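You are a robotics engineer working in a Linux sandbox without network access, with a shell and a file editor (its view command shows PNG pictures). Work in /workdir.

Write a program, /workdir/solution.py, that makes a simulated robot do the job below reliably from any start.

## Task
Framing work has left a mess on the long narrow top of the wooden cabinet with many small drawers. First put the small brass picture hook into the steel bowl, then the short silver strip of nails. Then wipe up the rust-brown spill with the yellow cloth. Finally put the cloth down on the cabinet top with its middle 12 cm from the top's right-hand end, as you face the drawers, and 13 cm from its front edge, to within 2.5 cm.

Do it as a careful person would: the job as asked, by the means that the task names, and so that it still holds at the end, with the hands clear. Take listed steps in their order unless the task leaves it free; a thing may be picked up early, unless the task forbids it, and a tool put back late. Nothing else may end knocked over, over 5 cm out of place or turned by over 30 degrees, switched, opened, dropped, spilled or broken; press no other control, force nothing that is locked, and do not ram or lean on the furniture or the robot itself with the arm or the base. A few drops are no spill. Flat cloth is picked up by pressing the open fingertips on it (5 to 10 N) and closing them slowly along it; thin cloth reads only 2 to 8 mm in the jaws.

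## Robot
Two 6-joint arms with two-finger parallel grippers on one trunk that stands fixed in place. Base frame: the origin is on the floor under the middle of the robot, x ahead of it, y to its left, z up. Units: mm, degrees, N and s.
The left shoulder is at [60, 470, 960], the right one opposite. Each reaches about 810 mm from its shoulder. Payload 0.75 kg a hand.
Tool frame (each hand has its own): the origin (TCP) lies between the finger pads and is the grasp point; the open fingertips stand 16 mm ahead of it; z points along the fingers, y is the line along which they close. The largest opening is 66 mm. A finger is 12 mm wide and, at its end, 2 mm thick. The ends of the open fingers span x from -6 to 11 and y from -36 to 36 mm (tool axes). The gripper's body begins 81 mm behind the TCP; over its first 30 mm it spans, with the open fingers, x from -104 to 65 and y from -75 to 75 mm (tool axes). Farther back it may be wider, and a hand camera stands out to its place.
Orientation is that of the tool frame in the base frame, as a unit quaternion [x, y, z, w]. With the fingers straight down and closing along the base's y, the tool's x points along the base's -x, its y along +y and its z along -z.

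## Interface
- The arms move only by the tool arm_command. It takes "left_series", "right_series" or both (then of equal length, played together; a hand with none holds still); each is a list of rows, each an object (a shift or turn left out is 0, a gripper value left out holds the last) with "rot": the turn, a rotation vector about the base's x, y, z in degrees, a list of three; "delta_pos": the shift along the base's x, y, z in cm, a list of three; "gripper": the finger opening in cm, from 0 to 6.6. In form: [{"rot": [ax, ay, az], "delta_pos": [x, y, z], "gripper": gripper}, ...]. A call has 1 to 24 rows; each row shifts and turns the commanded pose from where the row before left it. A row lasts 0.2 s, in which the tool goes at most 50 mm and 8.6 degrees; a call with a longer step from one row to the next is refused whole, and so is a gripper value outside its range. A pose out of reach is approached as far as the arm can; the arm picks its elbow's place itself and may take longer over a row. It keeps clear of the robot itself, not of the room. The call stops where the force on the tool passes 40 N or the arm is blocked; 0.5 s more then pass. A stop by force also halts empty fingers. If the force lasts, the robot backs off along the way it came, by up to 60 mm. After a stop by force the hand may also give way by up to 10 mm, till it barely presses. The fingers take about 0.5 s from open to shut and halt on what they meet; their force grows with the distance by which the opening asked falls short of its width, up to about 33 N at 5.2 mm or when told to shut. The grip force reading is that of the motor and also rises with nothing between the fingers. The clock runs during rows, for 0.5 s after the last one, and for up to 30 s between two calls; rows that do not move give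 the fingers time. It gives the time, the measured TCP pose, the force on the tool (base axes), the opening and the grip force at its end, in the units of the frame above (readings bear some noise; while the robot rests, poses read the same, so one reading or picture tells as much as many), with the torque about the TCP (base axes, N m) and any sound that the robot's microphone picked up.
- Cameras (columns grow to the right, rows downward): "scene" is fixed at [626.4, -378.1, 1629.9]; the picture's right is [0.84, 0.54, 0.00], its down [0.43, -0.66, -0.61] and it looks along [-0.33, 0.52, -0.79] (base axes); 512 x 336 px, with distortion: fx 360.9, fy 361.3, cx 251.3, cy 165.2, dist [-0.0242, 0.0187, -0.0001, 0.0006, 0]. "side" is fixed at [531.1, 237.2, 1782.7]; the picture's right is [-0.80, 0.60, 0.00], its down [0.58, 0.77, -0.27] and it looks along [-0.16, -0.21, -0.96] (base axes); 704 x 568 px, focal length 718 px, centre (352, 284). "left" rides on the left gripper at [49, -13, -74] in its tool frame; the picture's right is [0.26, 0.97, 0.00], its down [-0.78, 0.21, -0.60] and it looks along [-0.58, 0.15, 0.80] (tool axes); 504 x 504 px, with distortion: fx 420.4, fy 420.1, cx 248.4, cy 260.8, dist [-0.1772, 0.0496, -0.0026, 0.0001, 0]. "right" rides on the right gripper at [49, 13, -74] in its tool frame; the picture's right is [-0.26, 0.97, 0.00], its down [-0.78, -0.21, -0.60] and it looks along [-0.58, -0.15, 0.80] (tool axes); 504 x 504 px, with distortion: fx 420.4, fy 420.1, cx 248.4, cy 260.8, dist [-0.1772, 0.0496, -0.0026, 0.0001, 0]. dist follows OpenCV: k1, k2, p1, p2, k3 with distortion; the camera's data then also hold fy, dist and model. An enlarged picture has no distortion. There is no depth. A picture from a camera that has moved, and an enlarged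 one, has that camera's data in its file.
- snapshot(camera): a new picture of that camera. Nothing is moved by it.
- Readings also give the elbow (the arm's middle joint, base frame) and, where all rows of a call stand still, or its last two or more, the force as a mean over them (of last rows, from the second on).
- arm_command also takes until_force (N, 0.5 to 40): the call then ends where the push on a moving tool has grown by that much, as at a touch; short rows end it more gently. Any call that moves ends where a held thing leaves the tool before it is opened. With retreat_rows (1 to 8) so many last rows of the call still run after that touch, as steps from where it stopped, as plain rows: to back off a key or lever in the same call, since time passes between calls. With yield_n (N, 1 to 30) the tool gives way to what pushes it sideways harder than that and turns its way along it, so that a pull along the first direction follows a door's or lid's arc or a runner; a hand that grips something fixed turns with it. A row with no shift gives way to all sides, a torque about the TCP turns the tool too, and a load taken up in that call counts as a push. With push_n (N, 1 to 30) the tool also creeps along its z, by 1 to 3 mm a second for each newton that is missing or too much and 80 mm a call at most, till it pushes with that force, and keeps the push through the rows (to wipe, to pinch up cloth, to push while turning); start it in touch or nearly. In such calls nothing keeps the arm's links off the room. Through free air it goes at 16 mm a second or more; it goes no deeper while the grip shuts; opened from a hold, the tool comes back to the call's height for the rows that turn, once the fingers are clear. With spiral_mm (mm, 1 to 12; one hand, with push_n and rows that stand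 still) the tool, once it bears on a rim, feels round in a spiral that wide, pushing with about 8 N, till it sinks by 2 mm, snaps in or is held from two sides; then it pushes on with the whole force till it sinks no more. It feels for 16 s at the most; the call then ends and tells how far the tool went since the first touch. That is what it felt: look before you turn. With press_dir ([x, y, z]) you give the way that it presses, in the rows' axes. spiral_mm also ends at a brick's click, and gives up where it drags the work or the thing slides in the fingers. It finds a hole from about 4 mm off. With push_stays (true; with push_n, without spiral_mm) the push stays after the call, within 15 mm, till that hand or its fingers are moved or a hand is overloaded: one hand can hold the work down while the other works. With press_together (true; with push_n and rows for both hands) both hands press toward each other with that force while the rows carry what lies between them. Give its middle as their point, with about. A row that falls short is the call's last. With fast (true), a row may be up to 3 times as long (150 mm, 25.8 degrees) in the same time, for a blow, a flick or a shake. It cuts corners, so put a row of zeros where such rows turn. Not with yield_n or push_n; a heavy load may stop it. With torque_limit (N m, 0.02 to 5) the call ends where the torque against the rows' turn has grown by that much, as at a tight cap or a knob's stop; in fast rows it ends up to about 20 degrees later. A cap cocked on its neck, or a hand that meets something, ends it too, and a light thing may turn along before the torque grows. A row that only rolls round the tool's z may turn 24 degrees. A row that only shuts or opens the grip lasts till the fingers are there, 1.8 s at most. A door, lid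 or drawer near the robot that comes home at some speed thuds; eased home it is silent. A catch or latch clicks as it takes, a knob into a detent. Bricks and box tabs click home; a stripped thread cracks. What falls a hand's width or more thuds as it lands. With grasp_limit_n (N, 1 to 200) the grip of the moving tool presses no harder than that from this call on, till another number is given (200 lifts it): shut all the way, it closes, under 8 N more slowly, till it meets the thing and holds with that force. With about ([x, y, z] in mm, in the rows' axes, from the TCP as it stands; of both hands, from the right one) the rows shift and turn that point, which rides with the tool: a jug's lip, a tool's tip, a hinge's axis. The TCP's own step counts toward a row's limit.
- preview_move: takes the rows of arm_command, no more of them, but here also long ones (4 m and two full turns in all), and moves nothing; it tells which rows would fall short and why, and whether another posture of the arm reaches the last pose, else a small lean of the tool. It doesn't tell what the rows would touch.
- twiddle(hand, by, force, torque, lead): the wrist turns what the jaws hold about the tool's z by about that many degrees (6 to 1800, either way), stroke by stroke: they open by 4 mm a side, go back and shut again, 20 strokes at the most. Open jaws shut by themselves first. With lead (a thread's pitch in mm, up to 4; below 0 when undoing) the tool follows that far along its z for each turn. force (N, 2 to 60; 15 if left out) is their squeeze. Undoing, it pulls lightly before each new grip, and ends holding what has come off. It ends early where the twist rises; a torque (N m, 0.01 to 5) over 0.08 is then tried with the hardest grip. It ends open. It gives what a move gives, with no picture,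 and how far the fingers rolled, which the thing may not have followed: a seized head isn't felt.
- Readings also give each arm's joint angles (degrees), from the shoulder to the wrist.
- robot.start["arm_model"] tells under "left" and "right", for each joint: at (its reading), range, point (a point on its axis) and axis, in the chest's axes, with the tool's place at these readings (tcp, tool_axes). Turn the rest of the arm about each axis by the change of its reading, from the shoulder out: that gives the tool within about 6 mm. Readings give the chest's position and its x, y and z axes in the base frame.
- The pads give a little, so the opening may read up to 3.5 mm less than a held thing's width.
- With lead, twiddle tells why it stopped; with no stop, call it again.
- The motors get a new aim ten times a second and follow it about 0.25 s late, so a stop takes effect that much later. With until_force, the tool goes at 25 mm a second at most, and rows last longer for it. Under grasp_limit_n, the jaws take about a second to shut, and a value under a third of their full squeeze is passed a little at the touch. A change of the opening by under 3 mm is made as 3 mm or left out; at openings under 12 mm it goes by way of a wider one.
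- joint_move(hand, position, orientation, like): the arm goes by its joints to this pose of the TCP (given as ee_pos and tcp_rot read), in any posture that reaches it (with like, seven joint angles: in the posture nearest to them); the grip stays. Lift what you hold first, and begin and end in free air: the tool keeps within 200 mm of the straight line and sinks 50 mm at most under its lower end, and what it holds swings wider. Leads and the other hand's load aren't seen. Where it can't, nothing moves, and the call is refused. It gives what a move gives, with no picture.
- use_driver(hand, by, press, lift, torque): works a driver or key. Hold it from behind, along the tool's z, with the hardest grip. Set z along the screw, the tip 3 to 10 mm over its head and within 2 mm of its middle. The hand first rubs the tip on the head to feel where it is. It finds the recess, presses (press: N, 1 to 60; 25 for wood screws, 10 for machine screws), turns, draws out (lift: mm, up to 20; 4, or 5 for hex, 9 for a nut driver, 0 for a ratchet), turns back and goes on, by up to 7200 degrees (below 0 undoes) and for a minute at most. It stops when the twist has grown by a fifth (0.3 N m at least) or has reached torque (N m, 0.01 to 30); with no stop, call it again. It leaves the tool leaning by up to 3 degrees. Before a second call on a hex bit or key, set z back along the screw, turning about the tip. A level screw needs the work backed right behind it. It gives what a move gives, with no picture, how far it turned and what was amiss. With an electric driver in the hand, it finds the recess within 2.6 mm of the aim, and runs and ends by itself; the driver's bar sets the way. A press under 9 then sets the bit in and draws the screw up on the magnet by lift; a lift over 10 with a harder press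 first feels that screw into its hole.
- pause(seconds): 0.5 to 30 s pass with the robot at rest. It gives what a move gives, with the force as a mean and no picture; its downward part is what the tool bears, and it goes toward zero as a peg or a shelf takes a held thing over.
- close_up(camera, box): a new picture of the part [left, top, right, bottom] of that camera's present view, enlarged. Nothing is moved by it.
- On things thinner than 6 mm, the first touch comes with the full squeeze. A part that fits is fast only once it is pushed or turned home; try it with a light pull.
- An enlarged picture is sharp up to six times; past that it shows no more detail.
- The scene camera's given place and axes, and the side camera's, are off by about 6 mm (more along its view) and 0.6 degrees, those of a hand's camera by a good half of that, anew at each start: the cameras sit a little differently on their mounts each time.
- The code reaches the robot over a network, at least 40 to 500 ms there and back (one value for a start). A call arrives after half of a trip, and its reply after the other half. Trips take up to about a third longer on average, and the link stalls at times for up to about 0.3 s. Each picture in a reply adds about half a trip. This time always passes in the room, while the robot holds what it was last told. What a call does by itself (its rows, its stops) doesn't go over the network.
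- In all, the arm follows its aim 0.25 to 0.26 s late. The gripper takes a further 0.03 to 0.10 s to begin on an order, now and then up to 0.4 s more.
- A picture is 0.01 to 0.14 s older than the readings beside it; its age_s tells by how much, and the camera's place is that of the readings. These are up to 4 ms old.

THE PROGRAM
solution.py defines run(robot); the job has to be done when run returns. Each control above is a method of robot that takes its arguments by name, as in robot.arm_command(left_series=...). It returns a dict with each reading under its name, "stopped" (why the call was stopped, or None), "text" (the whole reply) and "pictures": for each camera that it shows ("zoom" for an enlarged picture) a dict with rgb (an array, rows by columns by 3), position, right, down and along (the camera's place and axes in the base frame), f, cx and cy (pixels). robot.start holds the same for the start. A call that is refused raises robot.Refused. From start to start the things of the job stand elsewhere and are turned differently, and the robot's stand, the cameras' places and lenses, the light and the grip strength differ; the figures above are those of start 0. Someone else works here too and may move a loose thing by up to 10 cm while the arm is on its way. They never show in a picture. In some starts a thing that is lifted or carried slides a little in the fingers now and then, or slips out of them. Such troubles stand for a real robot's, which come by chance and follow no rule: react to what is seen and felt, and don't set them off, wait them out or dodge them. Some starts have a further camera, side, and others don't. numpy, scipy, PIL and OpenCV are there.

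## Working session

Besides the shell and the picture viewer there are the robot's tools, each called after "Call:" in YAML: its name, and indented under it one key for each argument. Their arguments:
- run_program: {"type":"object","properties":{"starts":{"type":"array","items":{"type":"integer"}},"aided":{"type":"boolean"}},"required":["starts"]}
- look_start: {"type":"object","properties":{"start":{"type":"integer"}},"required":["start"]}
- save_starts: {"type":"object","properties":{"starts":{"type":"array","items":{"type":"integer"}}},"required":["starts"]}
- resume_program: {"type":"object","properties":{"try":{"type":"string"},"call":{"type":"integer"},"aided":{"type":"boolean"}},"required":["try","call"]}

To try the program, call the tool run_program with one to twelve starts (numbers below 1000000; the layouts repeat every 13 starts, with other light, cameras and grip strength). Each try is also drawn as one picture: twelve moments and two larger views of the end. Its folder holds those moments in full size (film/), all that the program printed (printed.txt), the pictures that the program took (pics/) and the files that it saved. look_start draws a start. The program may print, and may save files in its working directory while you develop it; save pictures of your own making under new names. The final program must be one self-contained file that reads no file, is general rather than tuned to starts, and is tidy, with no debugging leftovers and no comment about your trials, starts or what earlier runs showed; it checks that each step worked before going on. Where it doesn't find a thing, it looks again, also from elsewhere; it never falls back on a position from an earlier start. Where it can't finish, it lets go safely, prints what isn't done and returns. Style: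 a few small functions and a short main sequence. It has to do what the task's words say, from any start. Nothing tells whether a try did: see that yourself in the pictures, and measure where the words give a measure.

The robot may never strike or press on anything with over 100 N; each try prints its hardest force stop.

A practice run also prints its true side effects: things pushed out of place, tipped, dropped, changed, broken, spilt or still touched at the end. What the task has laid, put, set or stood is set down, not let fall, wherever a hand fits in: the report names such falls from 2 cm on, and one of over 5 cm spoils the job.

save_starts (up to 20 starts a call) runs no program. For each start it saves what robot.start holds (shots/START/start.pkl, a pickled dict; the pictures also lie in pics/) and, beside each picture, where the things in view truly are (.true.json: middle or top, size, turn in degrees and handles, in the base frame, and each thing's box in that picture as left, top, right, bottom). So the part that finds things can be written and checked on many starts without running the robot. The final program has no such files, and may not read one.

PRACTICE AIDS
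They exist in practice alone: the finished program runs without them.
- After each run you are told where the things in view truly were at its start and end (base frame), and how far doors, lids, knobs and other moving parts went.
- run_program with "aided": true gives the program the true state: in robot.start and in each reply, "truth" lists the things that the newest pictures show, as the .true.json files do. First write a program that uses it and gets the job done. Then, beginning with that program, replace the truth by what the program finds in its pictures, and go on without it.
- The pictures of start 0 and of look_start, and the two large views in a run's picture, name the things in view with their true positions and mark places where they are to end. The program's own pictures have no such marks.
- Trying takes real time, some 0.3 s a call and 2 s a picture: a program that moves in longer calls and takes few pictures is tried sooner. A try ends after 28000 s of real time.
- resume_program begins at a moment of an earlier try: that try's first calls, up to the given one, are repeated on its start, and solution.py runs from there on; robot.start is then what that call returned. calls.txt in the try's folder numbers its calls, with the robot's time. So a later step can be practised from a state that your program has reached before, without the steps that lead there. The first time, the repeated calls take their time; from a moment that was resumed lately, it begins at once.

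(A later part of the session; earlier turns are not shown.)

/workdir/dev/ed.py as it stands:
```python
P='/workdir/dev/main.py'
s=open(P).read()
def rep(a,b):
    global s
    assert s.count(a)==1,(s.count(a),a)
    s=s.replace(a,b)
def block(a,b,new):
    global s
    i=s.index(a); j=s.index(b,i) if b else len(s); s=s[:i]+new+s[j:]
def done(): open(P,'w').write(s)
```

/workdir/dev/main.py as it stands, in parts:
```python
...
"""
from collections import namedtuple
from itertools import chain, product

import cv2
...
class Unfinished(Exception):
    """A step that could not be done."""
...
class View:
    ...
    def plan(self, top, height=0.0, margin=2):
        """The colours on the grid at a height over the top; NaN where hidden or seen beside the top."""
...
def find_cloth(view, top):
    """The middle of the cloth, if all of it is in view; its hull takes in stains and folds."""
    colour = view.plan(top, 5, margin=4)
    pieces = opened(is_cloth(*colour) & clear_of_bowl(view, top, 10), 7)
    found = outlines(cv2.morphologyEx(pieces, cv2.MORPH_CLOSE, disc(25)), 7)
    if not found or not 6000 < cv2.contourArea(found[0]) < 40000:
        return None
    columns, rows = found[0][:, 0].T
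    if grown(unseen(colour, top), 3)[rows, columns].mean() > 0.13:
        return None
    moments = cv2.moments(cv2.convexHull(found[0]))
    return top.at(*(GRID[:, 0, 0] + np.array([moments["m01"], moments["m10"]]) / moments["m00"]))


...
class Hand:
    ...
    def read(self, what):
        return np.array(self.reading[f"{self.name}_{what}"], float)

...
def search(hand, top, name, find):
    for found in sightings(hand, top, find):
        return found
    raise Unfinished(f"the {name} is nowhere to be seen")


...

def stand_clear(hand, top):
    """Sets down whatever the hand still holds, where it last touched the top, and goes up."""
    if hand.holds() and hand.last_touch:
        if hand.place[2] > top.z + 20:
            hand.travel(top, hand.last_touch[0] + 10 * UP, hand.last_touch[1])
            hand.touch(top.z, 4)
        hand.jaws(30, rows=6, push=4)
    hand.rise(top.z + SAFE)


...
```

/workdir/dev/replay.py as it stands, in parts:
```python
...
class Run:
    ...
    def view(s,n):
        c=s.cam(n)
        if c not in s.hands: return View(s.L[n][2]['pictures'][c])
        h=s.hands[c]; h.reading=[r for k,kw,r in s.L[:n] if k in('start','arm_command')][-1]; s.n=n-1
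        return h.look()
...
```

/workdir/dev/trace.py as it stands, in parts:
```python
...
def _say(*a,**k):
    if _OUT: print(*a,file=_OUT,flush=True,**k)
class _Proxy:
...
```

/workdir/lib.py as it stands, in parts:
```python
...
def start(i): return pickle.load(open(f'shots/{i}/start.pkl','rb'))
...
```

```bash
cd /workdir && python3 dev/sm.py 023 | cut -c1-260; for s in 25 31 27 40; do echo == $s; grep -v '^  #' runs/023_start$s/out.txt | cut -c1-150 | sed -n '1,200p' | grep -E 'MODE|cloth|slide|spill|pinch|wipe|lay'; done
```

```text
25(12) top[ 3.  3. -1.] 0.1 261.2 stops 0 |B .80 .59 .75 .58 .77 |H .00x .00x .00x .86 .87 .77 |N .85 .77 .52 |in .77 .79 |pinch 3 wipes 2 cloth [-1. -9.]
      #51 pict [  0. 259.] #73 nail [-2.  1.] #79 nail [  9. 185.] #106 cham [ 76. 161.] #135 cham [ -28. -102.] #136 cham [ -24. -108.] #161 cham [-14.  42.]
27(1) top[4. 1. 4.] 0.9 256.6 stops 0 |B .16x .37 .50 .50 .52 .54 |H .77 .76 .83 |N .84 .60 .79 |in .67 .86 |pinch 2 wipes 2 cloth [ 2. 11.]
      #41 pict [-1.  6.] #48 pict [108. 164.] #49 pict [1. 0.] #70 nail [-5.  3.] #77 nail [149. 207.] #78 nail [1. 1.] #105 cham [-10. 219.] #137 cham [ 51. -27.] #138 cham [  7. -41.] #139 cham [ -46. -192.]
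31(5) top[-11.  -7.   2.] -1.4 260.7 stops 0 |B .32 .48 .45 .45 .48 |H .85 .87 .79 |N .90 .82 .52 |in .83 .73 |pinch 2 wipes 1 cloth [  2. -13.]
      #38 pict [0. 0.] #44 pict [159. -14.] #71 nail [140. 213.] #100 cham [  7. 151.] #101 cham [ 16. -69.] #102 cham [ -48. -201.] #128 cham [  6. 117.] #129 cham [  7. -45.]
40(1) top[4. 0. 4.] 1.1 257.6 stops 0 |B .16x .37 .49 .53 .50 .56 |H .79 .79 .85 |N .85 .55 .82 |in .72 .84 |pinch 2 wipes 1 cloth [-2.  8.]
      #41 pict [-2.  8.] #48 pict [111. 165.] #49 pict [ 1. -1.] #70 nail [-4.  4.] #77 nail [151. 207.] #78 nail [ 1. -1.] #106 cham [-14. 253.] #108 cham [   6. -245.] #135 cham [  6. -54.]
== 25
MODE 0
0.00 find_spill (View) => arr(2122, 3) mean [522.8  24.6 856.6] [0.2s]
search (left, spill, find_spill) => arr(2122, 3) mean [522.8  24.6 856.6] [0.2s]
0.00 find_cloth (View) => [ 496.9 -166.1  856.6] [0.2s]
pinch_cloth (right, [46.9  0.  40. ]) => None [0.3s]
slide (right, ([583.5  10.3   0. ])) => True [0.0s]
0.00 find_cloth (View) => None [0.2s]
0.00 find_cloth (View) => None [0.2s]
0.00 find_cloth (View) => None [0.2s]
0.00 find_cloth (View) => None [0.2s]
0.00 find_cloth (View) => [570.1 -14.1 856.6] [0.2s]
pinch_cloth (right, [46.9  0.  40. ]) => None [1.2s]
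slide (right, ([583.5  10.3   0. ], [506.4  82.4   0. ], [493.3  68.4   0. ], [570.4  -3.7   0. ], [557.3 -17.7   0. ], [480.3  54.4   0. ], [467.2  4
0.00 find_spill (View) => None [0.2s]
wipe_up (right, left) => None [2.0s]
slide (right, ([ 496.  -228.   861.2])) => True [0.0s]
slide (right, ([ 496.  -228.   861.2])) => True [0.0s]
0.00 find_cloth (View) => [ 510.2 -216.6  856.6] [0.2s]
search (right, cloth, find_cloth) => [ 510.2 -216.6  856.6] [0.2s]
0.00 find_cloth (View) => [ 510.3 -216.3  856.6] [0.2s]
pinch_cloth (right, [47.1  0.2 41.2]) => None [0.3s]
slide (right, ([ 495.8 -158.   861.2])) => True [0.0s]
slide (right, ([ 496.  -228.   861.2])) => True [0.0s]
slide (right, ([ 496.  -228.   861.2])) => True [0.0s]
0.00 find_cloth (View) => [ 492.  -246.2  856.6] [0.2s]
search (right, cloth, find_cloth) => [ 492.  -246.2  856.6] [0.3s]
lay_cloth (right) => None [0.8s]
== 31
MODE 1
0.00 find_spill (View) => arr(2145, 3) mean [519.6  56.3 860.4] [0.2s]
search (left, spill, find_spill) => arr(2145, 3) mean [519.6  56.3 860.4] [0.2s]
0.00 find_cloth (View) => None [0.2s]
0.00 find_cloth (View) => [ 486.1 -134.5  860.4] [0.2s]
pinch_cloth (right, [48.9  0.  40. ]) => None [0.6s]
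slide (right, ([580.6  44.5   0. ], [501.3 113.8   0. ], [488.7  99.3   0. ], [568.  30.   0.], [555.3  15.5   0. ], [476.   84.8   0. ], [463.3  70.3
0.00 find_spill (View) => None [0.1s]
wipe_up (right, left) => None [1.0s]
slide (right, ([ 485.2 -191.3  865.1])) => True [0.0s]
slide (right, ([ 485.2 -191.3  865.1])) => True [0.0s]
0.00 find_cloth (View) => [ 467.1 -249.3  860.4] [0.2s]
search (right, cloth, find_cloth) => [ 467.1 -249.3  860.4] [0.3s]
0.00 find_cloth (View) => [ 467.  -249.2  860.4] [0.2s]
pinch_cloth (right, [49.1  0.3 41.6]) => None [0.3s]
slide (right, ([ 486.9 -121.3  865.1])) => True [0.0s]
slide (right, ([ 485.2 -191.3  865.1])) => True [0.0s]
slide (right, ([ 485.2 -191.3  865.1])) => True [0.0s]
0.00 find_cloth (View) => [ 480.4 -209.7  860.4] [0.2s]
search (right, cloth, find_cloth) => [ 480.4 -209.7  860.4] [0.2s]
lay_cloth (right) => None [0.9s]
== 27
MODE 2
0.00 find_spill (View) => arr(2619, 3) mean [573.3  80.6 862.1] [0.2s]
search (left, spill, find_spill) => arr(2619, 3) mean [573.3  80.6 862.1] [0.2s]
0.00 find_cloth (View) => [ 545.2 -123.1  862.1] [0.2s]
pinch_cloth (right, [47.  0. 40.]) => None [0.3s]
slide (right, ([644.2  65.4   0. ], [553.8 149.7   0. ])) => True [0.0s]
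0.00 find_cloth (View) => None [0.2s]
0.00 find_cloth (View) => None [0.2s]
0.00 find_cloth (View) => None [0.2s]
0.00 find_cloth (View) => None [0.2s]
0.00 find_cloth (View) => [517.5  87.2 862.1] [0.2s]
pinch_cloth (right, [47.  0. 40.]) => None [1.3s]
slide (right, ([644.2  65.4   0. ], [553.8 149.7   0. ], [538.9 133.6   0. ], [629.2  49.4   0. ], [614.3  33.4   0. ], [524.  117.6   0. ], [509.1 10
0.00 find_spill (View) => None [0.2s]
wipe_up (right, left) => None [2.1s]
slide (right, ([ 545.7 -178.1  866.6])) => True [0.0s]
slide (right, ([ 545.7 -178.1  866.6])) => True [0.0s]
0.00 find_cloth (View) => [ 546.  -178.3  862.1] [0.2s]
search (right, cloth, find_cloth) => [ 546.  -178.3  862.1] [0.2s]
lay_cloth (right) => None [0.2s]
== 40
MODE 3
0.00 find_spill (View) => arr(2034, 3) mean [572.9  80.8 862.2] [0.2s]
search (left, spill, find_spill) => arr(2034, 3) mean [572.9  80.8 862.2] [0.2s]
0.00 find_cloth (View) => [ 545.1 -120.9  862.2] [0.2s]
pinch_cloth (right, [47.  0. 40.]) => None [0.3s]
slide (right, ([632.6  65.3   0. ], [554.7 137.9   0. ], [542.3 124.5   0. ], [620.2  52.    0. ], [607.8  38.7   0. ], [529.9 111.2   0. ], [517.5  9
0.00 find_spill (View) => None [0.2s]
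wipe_up (right, left) => None [0.8s]
slide (right, ([ 545.6 -178.6  866.8])) => True [0.0s]
slide (right, ([ 545.6 -178.6  866.8])) => True [0.0s]
0.00 find_cloth (View) => [ 519.8 -125.8  862.2] [0.2s]
search (right, cloth, find_cloth) => [ 519.8 -125.8  862.2] [0.2s]
0.00 find_cloth (View) => [ 520.  -125.6  862.2] [0.2s]
pinch_cloth (right, [47.2  0.2 41.5]) => None [0.3s]
slide (right, ([ 544.2 -108.6  866.8])) => True [0.0s]
slide (right, ([ 545.6 -178.6  866.8])) => True [0.0s]
slide (right, ([ 545.6 -178.6  866.8])) => True [0.0s]
0.00 find_cloth (View) => [ 542.2 -181.7  862.2] [0.2s]
search (right, cloth, find_cloth) => [ 542.2 -181.7  862.2] [0.2s]
lay_cloth (right) => None [0.8s]
```

View /workdir/runs/023_start25/film.png

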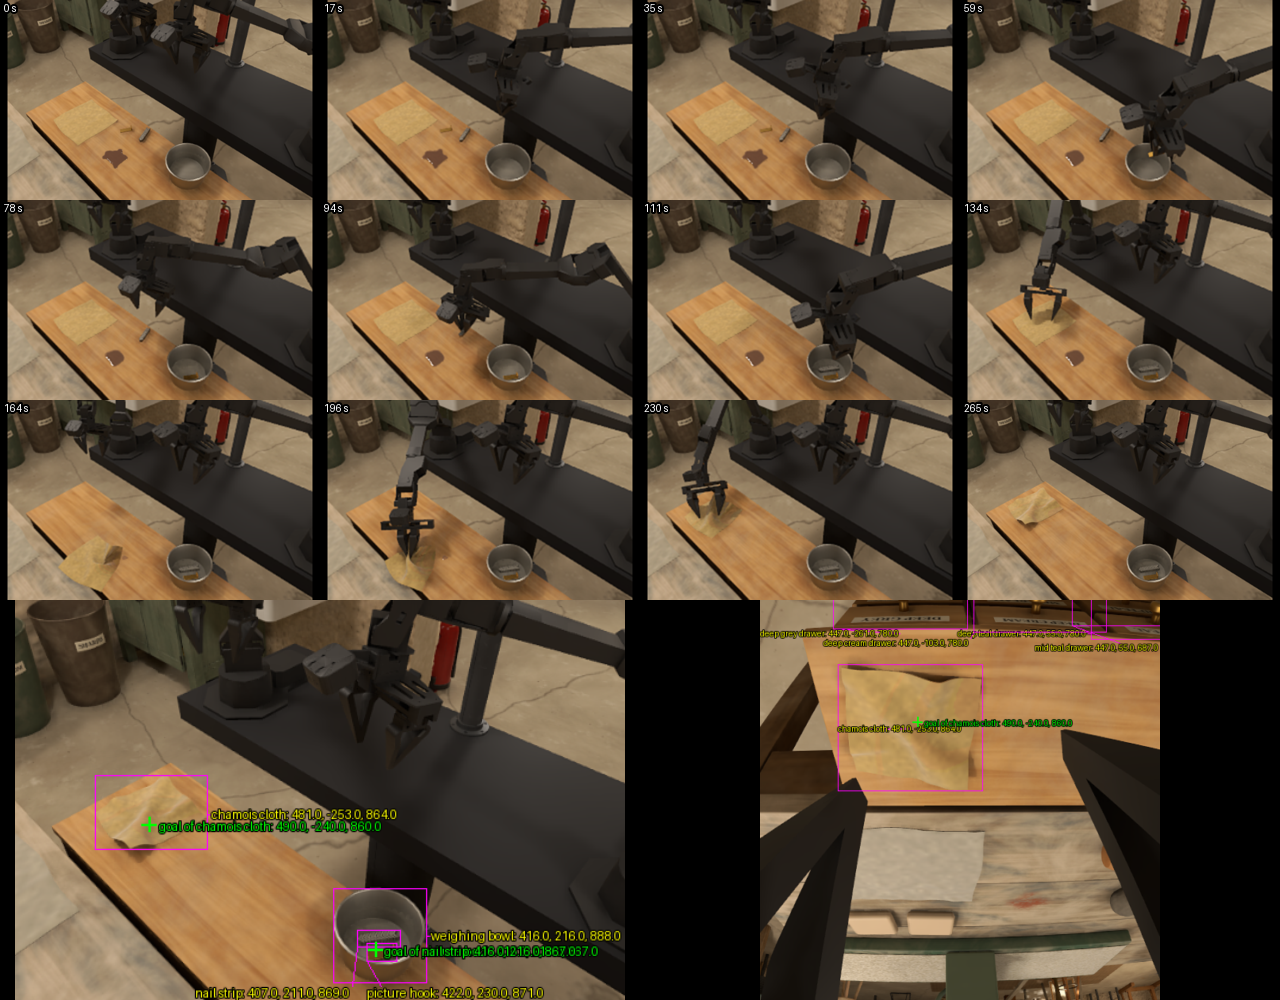

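```bash
cd /workdir && cat dev/sm.py; cat > dev/cm.py <<'E'
import sys,glob,pickle,re,numpy as np
for run in sys.argv[1:]:
  for d in sorted(glob.glob(f'/workdir/runs/{run}_start*')):
    try: L=pickle.load(open(d+'/log.pkl','rb')); txt=open(d+'/out.txt').read()
    except Exception as e: continue
    m=re.search(r'Top\(\[\s*([-\d.]+)\s+([-\d.]+)\s+([-\d.]+)\s*\] ([-\d.]+)',txt)
    x,y,z,yaw=map(float,m.groups()); c,s=np.cos(np.radians(yaw)),np.sin(np.radians(yaw))
    goal=np.array([x+130*c-120*s,y+130*s+120*c])
    ms=re.findall(r'search \(right, cloth, find_cloth\) => \[\s*([-\d.]+)\s+([-\d.]+)',txt)
    if not ms: continue
    meas=np.array(ms[-1],float)-goal
    tr=[t for k,kw,r in L for t in (r.get('truth') or []) if t['name'][:4]=='cham']
    if not tr: continue
    tg=np.array([490 if x<385 else 540,-190 if y>-335 else -240])
    t=np.array(tr[-1]['centre'][:2])-tg
    print(d[-11:],'meas',meas.round(),'true',t.round(),'|m| %.0f |t| %.0f err %.0f'%(np.hypot(*meas),np.hypot(*t),np.hypot(*(meas-t))))
E
python3 dev/cm.py 018 022 023
```

```text
import sys,re,glob,pickle,numpy as np
sys.path.insert(0,'/workdir')
from lib import corner
np.set_printoptions(precision=0,suppress=True,linewidth=220)
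for d in sorted(glob.glob(f'/workdir/runs/{sys.argv[1]}_start*'),key=lambda d:int(d.split('start')[1])):
    i=int(d.split('start')[1]); txt=open(d+'/out.txt').read(); c=corner(i%13)
    m=re.search(r'Top\(\[(.*?)\] (\S+) (\S+)\)',txt); T=np.array(m.group(1).split(),float)
    sc=lambda pat:' '.join(a[1:]+('x' if b in('None','False') else '') for a,b in re.findall(r'^(\S+) '+pat+r'.*? => (\w*)',txt,re.M))
    print(f'{i}({i%13}) top{T-c} {m.group(2)} {m.group(3)} stops {txt.count("stopped")} |B',sc('find_bowl'),'|H',sc(r'find_small \(View, pic'),'|N',sc(r'find_small \(View, str'),'|in',sc('lies_in'),'|pinch',txt.count('pinch_cloth'),'wipes',txt.count('plan_strokes'),'cloth',np.array(re.findall(r'find_cloth \(View\) => \[(.*?)\]',txt)[-1].split(),float)[:2]-T[:2]-(130,120) if 'lay_cloth' in txt else '-')
    L=pickle.load(open(d+'/log.pkl','rb')); seen={}; ev=[]
    for n,(k,kw,r) in enumerate(L):
        for t in r.get('truth') or []:
            nm=t['name']
            if nm[:4] in('pict','nail','weig','cham','dipp') and 'leg' not in nm:
                p=np.array(t['centre'])
                if nm in seen and np.linalg.norm(p-seen[nm])>(12 if nm[:4]!='cham' else 40) and p[2]<900: ev.append(f'#{n} {nm[:4]} {(p-seen[nm])[:2]}')
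                if p[2]<900: seen[nm]=p
    if ev: print('     ',' '.join(ev))
018_start20 meas [-7. -1.] true [-10.   2.] |m| 8 |t| 10 err 4
018_start21 meas [10.  2.] true [ 5. -1.] |m| 10 |t| 5 err 5
018_start22 meas [ 8. -1.] true [4. 1.] |m| 8 |t| 4 err 4
018_start23 meas [4. 3.] true [-2.  8.] |m| 5 |t| 8 err 8
018_start25 meas [15.  1.] true [3. 0.] |m| 15 |t| 3 err 12
018_start26 meas [7. 3.] true [5. 5.] |m| 7 |t| 7 err 3
018_start27 meas [ 6. 13.] true [4. 8.] |m| 14 |t| 9 err 5
018_start28 meas [-2. -1.] true [-3. -1.] |m| 2 |t| 3 err 1
018_start29 meas [ 5. -4.] true [ 1. -4.] |m| 6 |t| 4 err 4
018_start30 meas [5. 6.] true [ 2. 11.] |m| 8 |t| 11 err 6
018_start31 meas [5. 0.] true [-1.  6.] |m| 5 |t| 6 err 9
022_start22 meas [0. 6.] true [-1.  4.] |m| 6 |t| 4 err 2
022_start24 meas [-3.  5.] true [-1.  6.] |m| 6 |t| 6 err 2
022_start33 meas [ 2. -6.] true [-3.  1.] |m| 7 |t| 3 err 9
022_start36 meas [ 7. -4.] true [0. 0.] |m| 8 |t| 0 err 8
022_start40 meas [5. 3.] true [4. 3.] |m| 6 |t| 5 err 1
022_start44 meas [3. 1.] true [1. 4.] |m| 3 |t| 4 err 4
023_start25 meas [-0. -9.] true [ -9. -13.] |m| 9 |t| 16 err 9
023_start27 meas [4. 9.] true [ 3. 11.] |m| 10 |t| 11 err 2
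023_start31 meas [-1. -9.] true [-7. -5.] |m| 10 |t| 9 err 7
023_start40 meas [0. 6.] true [1. 2.] |m| 6 |t| 2 err 4
```

```bash
cd /workdir && cp dev/main.py dev/main_023.py && python3 - <<'E'
exec(open('/workdir/dev/ed.py').read())
rep("colour = view.plan(top, 5, margin=4)","colour = view.plan(top, 8, margin=4)")
rep("from collections import namedtuple\n","from collections import namedtuple\nfrom contextlib import suppress\n")
rep("""            stand_clear(hand, top)""","""            with suppress(Unfinished, robot.Refused):
                stand_clear(hand, top)""")
done()
E
cat > dev/inj2.py <<'E'

# ======== injected give-ups (development only) ========
_pi=_Proxy.__init__
def _pinit(s,robot):
    _pi(s,robot); _N[:]=[0,0,int(abs(robot.start['left_ee_pos'][0]*10))%4]; _say('MODE',_N[2])
_Proxy.__init__=_pinit
_N=[0,0,0]; _lb=look_into_bowl; _sl=slide
def look_into_bowl(hand,top):
    r=_lb(hand,top)
    if _N[2]%2==0: raise Unfinished('test')
    return r
def slide(hand,top,places):
    _sl(hand,top,places[:2]); raise Unfinished('test')
E
cat dev/main.py dev/trace.py dev/inj2.py > solution.py && python3 -c "import solution"; tail -22 dev/main.py
```

```text
        hand.jaws(30, rows=6, push=4)
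    hand.rise(top.z + SAFE)


def run(robot):
    left, right, top = Hand(robot, "left"), Hand(robot, "right"), None
    steps = [("put the picture hook into the bowl", lambda: put_in_bowl(left, top, HOOK)),
             ("put the strip of nails into the bowl", lambda: put_in_bowl(left, top, NAILS)),
             ("wipe up the spill", lambda: wipe_up(right, left, top)),
             ("put the cloth in its place", lambda: lay_cloth(right, top))]
    try:
        top = survey(robot, [right, left])
        top.bowl = search(left, top, "bowl", find_bowl)
        while steps:
            steps[0][1]()
            del steps[0]
        print("All done.")
    except (Unfinished, robot.Refused) as trouble:
        print(f"Stopped: {trouble}. Not done:", "; ".join(name for name, _ in steps))
        for hand in (left, right) if top else ():
            with suppress(Unfinished, robot.Refused):
                stand_clear(hand, top)
```

Call:
run_program:
  starts: [21,20]
  aided: true

```text
start 21: the program ran to its end; ended at 71 s after 55 calls; force stops 0; side effects: none; picture: runs/024_start21/film.png
truly, at the start (base frame, mm): picture hook middle [510.0, 176.0, 865.0], turned 100.0 degrees; weighing bowl middle [520.0, 287.0, 888.0], turned -111.0 degrees; nail strip middle [456.0, 32.0, 863.0], turned 125.0 degrees; chamois cloth middle [543.0, -123.0, 859.0], its own corners [[465.0, -40.0, 864.0], [460.0, -196.0, 859.0], [617.0, -204.0, 860.0], [622.0, -46.0, 859.0]], 100% lying open; glaze library top top [540.0, 500.0, 858.0], turned -90.0 degrees; deep cream drawer middle [497.0, -53.0, 780.0], slid to 0.0 (shut 0.0, open 172.0); deep grey drawer middle [497.0, -211.0, 780.0], slid to 0.0 (shut 0.0, open 172.0); dipping tongs middle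 [538.0, 524.0, 862.0], turned -90.0 degrees; dipping tongs leg middle [541.0, 521.0, 862.0], turned to 0.0 degrees (shut 0.0, open 40.0); brayer roller middle [540.0, 850.0, 878.0], turned to 0.3 degrees (shut 0.0, open 360.0); deep white drawer middle [497.0, 737.0, 780.0], slid to 0.0 (shut 0.0, open 172.0); deep yellow drawer middle [497.0, 579.0, 780.0], slid to 0.0 (shut 0.0, open 172.0); deep teal drawer middle [497.0, 105.0, 780.0], slid to 0.0 (shut 0.0, open 172.0)
truly, at the end (base frame, mm): picture hook middle [510.0, 176.0, 865.0], turned 102.0 degrees; weighing bowl middle [591.0, 288.0, 888.0], turned -108.0 degrees; nail strip middle [456.0, 32.0, 863.0], turned 125.0 degrees; chamois cloth middle [543.0, -123.0, 859.0], its own corners [[465.0, -40.0, 864.0], [460.0, -196.0, 859.0], [617.0, -204.0, 860.0], [622.0, -46.0, 859.0]], 100% lying open; glaze library top top [540.0, 500.0, 858.0], turned -90.0 degrees; deep teal drawer middle [497.0, 105.0, 780.0], slid to 0.0 (shut 0.0, open 172.0); deep black drawer middle [497.0, 263.0, 780.0], slid to 0.0 (shut 0.0, open 172.0); rolling pin middle [760.0, 300.0, 886.0], turned 92.0 degrees; mid teal drawer middle [497.0, 105.0, 687.0], slid to 0.0 (shut 0.0, open 172.0); deep cream drawer middle [497.0, -53.0, 780.0], slid to 0.0 (shut 0.0, open 172.0); mid black drawer middle [497.0, 263.0, 687.0], slid to 0.0 (shut 0.0, open 172.0); deep red drawer middle [497.0, 421.0, 780.0], slid to 0.0 (shut 0.0, open 172.0); dipping tongs middle [538.0, 524.0, 862.0], turned -90.0 degrees; dipping tongs leg middle [541.0, 521.0, 862.0], turned to 0.0 degrees (shut 0.0, open 40.0); mid cream drawer middle [497.0, -53.0, 687.0], slid to 0.0 (shut 0.0, open 172.0); mid red drawer middle [497.0, 421.0, 687.0], slid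 to 0.0 (shut 0.0, open 172.0)
truly, parts that move: deep cream drawer slides from 0 (shut) to 172 (open) mm: 0 at the start, 0 to 0 on the way, 0 at the end; deep grey drawer slides from 0 (shut) to 172 (open) mm: 0 at the start, 0 to 0 on the way, 0 at the end; dipping tongs leg turns from 0 (shut) to 40 (open) degrees: 0 at the start, 0 to 0 on the way, 0 at the end; brayer roller turns from 0 (shut) to 360 (open) degrees: 0.3 at the start, 0.3 to 0.3 on the way, 0.3 at the end; deep white drawer slides from 0 (shut) to 172 (open) mm: 0 at the start, 0 to 0 on the way, 0 at the end; deep yellow drawer slides from 0 (shut) to 172 (open) mm: 0 at the start, 0 to 0 on the way, 0 at the end; deep teal drawer slides from 0 (shut) to 172 (open) mm: 0 at the start, 0 to 0 on the way, 0 at the end; mid grey drawer slides from 0 (shut) to 172 (open) mm: 0 at the start, 0 to 0 on the way, 0 at the end
Stopped: test. Not done: put the picture hook into the bowl; put the strip of nails into the bowl; wipe up the spill; put the cloth in its place

start 20: the program ran to its end; ended at 166 s after 111 calls; force stops 0; side effects: none; picture: runs/024_start20/film.png
truly, at the start (base frame, mm): picture hook middle [394.0, 68.0, 865.0], turned -129.0 degrees; weighing bowl middle [442.0, 223.0, 888.0], turned -142.0 degrees; nail strip middle [444.0, -68.0, 863.0], turned -5.0 degrees; chamois cloth middle [493.0, -173.0, 859.0], its own corners [[415.0, -90.0, 864.0], [410.0, -246.0, 859.0], [567.0, -254.0, 860.0], [572.0, -96.0, 859.0]], 100% lying open; glaze library top top [490.0, 450.0, 858.0], turned -90.0 degrees; deep cream drawer middle [447.0, -103.0, 780.0], slid to 0.0 (shut 0.0, open 172.0); deep grey drawer middle [447.0, -261.0, 780.0],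 slid to 0.0 (shut 0.0, open 172.0); deep teal drawer middle [447.0, 55.0, 780.0], slid to 0.0 (shut 0.0, open 172.0); deep black drawer middle [447.0, 213.0, 780.0], slid to 0.0 (shut 0.0, open 172.0); mid cream drawer middle [447.0, -103.0, 687.0], slid to 0.0 (shut 0.0, open 172.0); deep red drawer middle [447.0, 371.0, 780.0], slid to 0.0 (shut 0.0, open 172.0)
truly, at the end (base frame, mm): picture hook middle [445.0, 239.0, 871.0], turned -31.0 degrees; weighing bowl middle [443.0, 226.0, 888.0], turned -141.0 degrees; nail strip middle [436.0, 220.0, 869.0], turned -33.0 degrees; chamois cloth middle [500.0, 70.0, 865.0], its own corners [[411.0, 107.0, 865.0], [427.0, -2.0, 859.0], [577.0, 6.0, 860.0], [556.0, 161.0, 859.0]], 85% lying open; glaze library top top [490.0, 450.0, 858.0], turned -90.0 degrees; deep teal drawer middle [447.0, 55.0, 780.0], slid to 0.0 (shut 0.0, open 172.0); deep black drawer middle [447.0, 213.0, 780.0], slid to 0.0 (shut 0.0, open 172.0); deep cream drawer middle [447.0, -103.0, 780.0], slid to 0.0 (shut 0.0, open 172.0); rolling pin middle [710.0, 250.0, 886.0], turned 92.0 degrees; mid teal drawer middle [447.0, 55.0, 687.0], slid to 0.0 (shut 0.0, open 172.0); mid black drawer middle [447.0, 213.0, 687.0], slid to 0.0 (shut 0.0, open 172.0); mid cream drawer middle [447.0, -103.0, 687.0], slid to 0.0 (shut 0.0, open 172.0); deep red drawer middle [447.0, 371.0, 780.0], slid to 0.0 (shut 0.0, open 172.0); deep grey drawer middle [447.0, -261.0, 780.0], slid to 0.0 (shut 0.0, open 172.0); soft teal drawer middle [447.0, 55.0, 594.0], slid to 0.0 (shut 0.0, open 172.0); dipping tongs leg middle [491.0, 471.0, 862.0], turned to 0.0 degrees (shut 0.0, open 40.0)
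truly, parts that move: deep cream drawer slides from 0 (shut) to 172 (open) mm: 0 at the start, 0 to 0 on the way, 0 at the end; deep grey drawer slides from 0 (shut) to 172 (open) mm: 0 at the start, 0 to 0 on the way, 0 at the end; deep teal drawer slides from 0 (shut) to 172 (open) mm: 0 at the start, 0 to 0 on the way, 0 at the end; deep black drawer slides from 0 (shut) to 172 (open) mm: 0 at the start, 0 to 0 on the way, 0 at the end; mid cream drawer slides from 0 (shut) to 172 (open) mm: 0 at the start, 0 to 0 on the way, 0 at the end; deep red drawer slides from 0 (shut) to 172 (open) mm: 0 at the start, 0 to 0 on the way, 0 at the end; mid grey drawer slides from 0 (shut) to 172 (open) mm: 0 at the start, 0 to 0 on the way, 0 at the end; soft grey drawer slides from 0 (shut) to 172 (open) mm: 0 at the start, 0 to 0 on the way, 0 at the end
Stopped: test. Not done: wipe up the spill; put the cloth in its place
```

```bash
cd /workdir && cp dev/main.py solution.py && python3 -c "import solution" && md5sum solution.py && awk 'length>120' solution.py | wc -l
```

```text
3053d0b81594f0b8adb86de1d48b4525  solution.py
0
```

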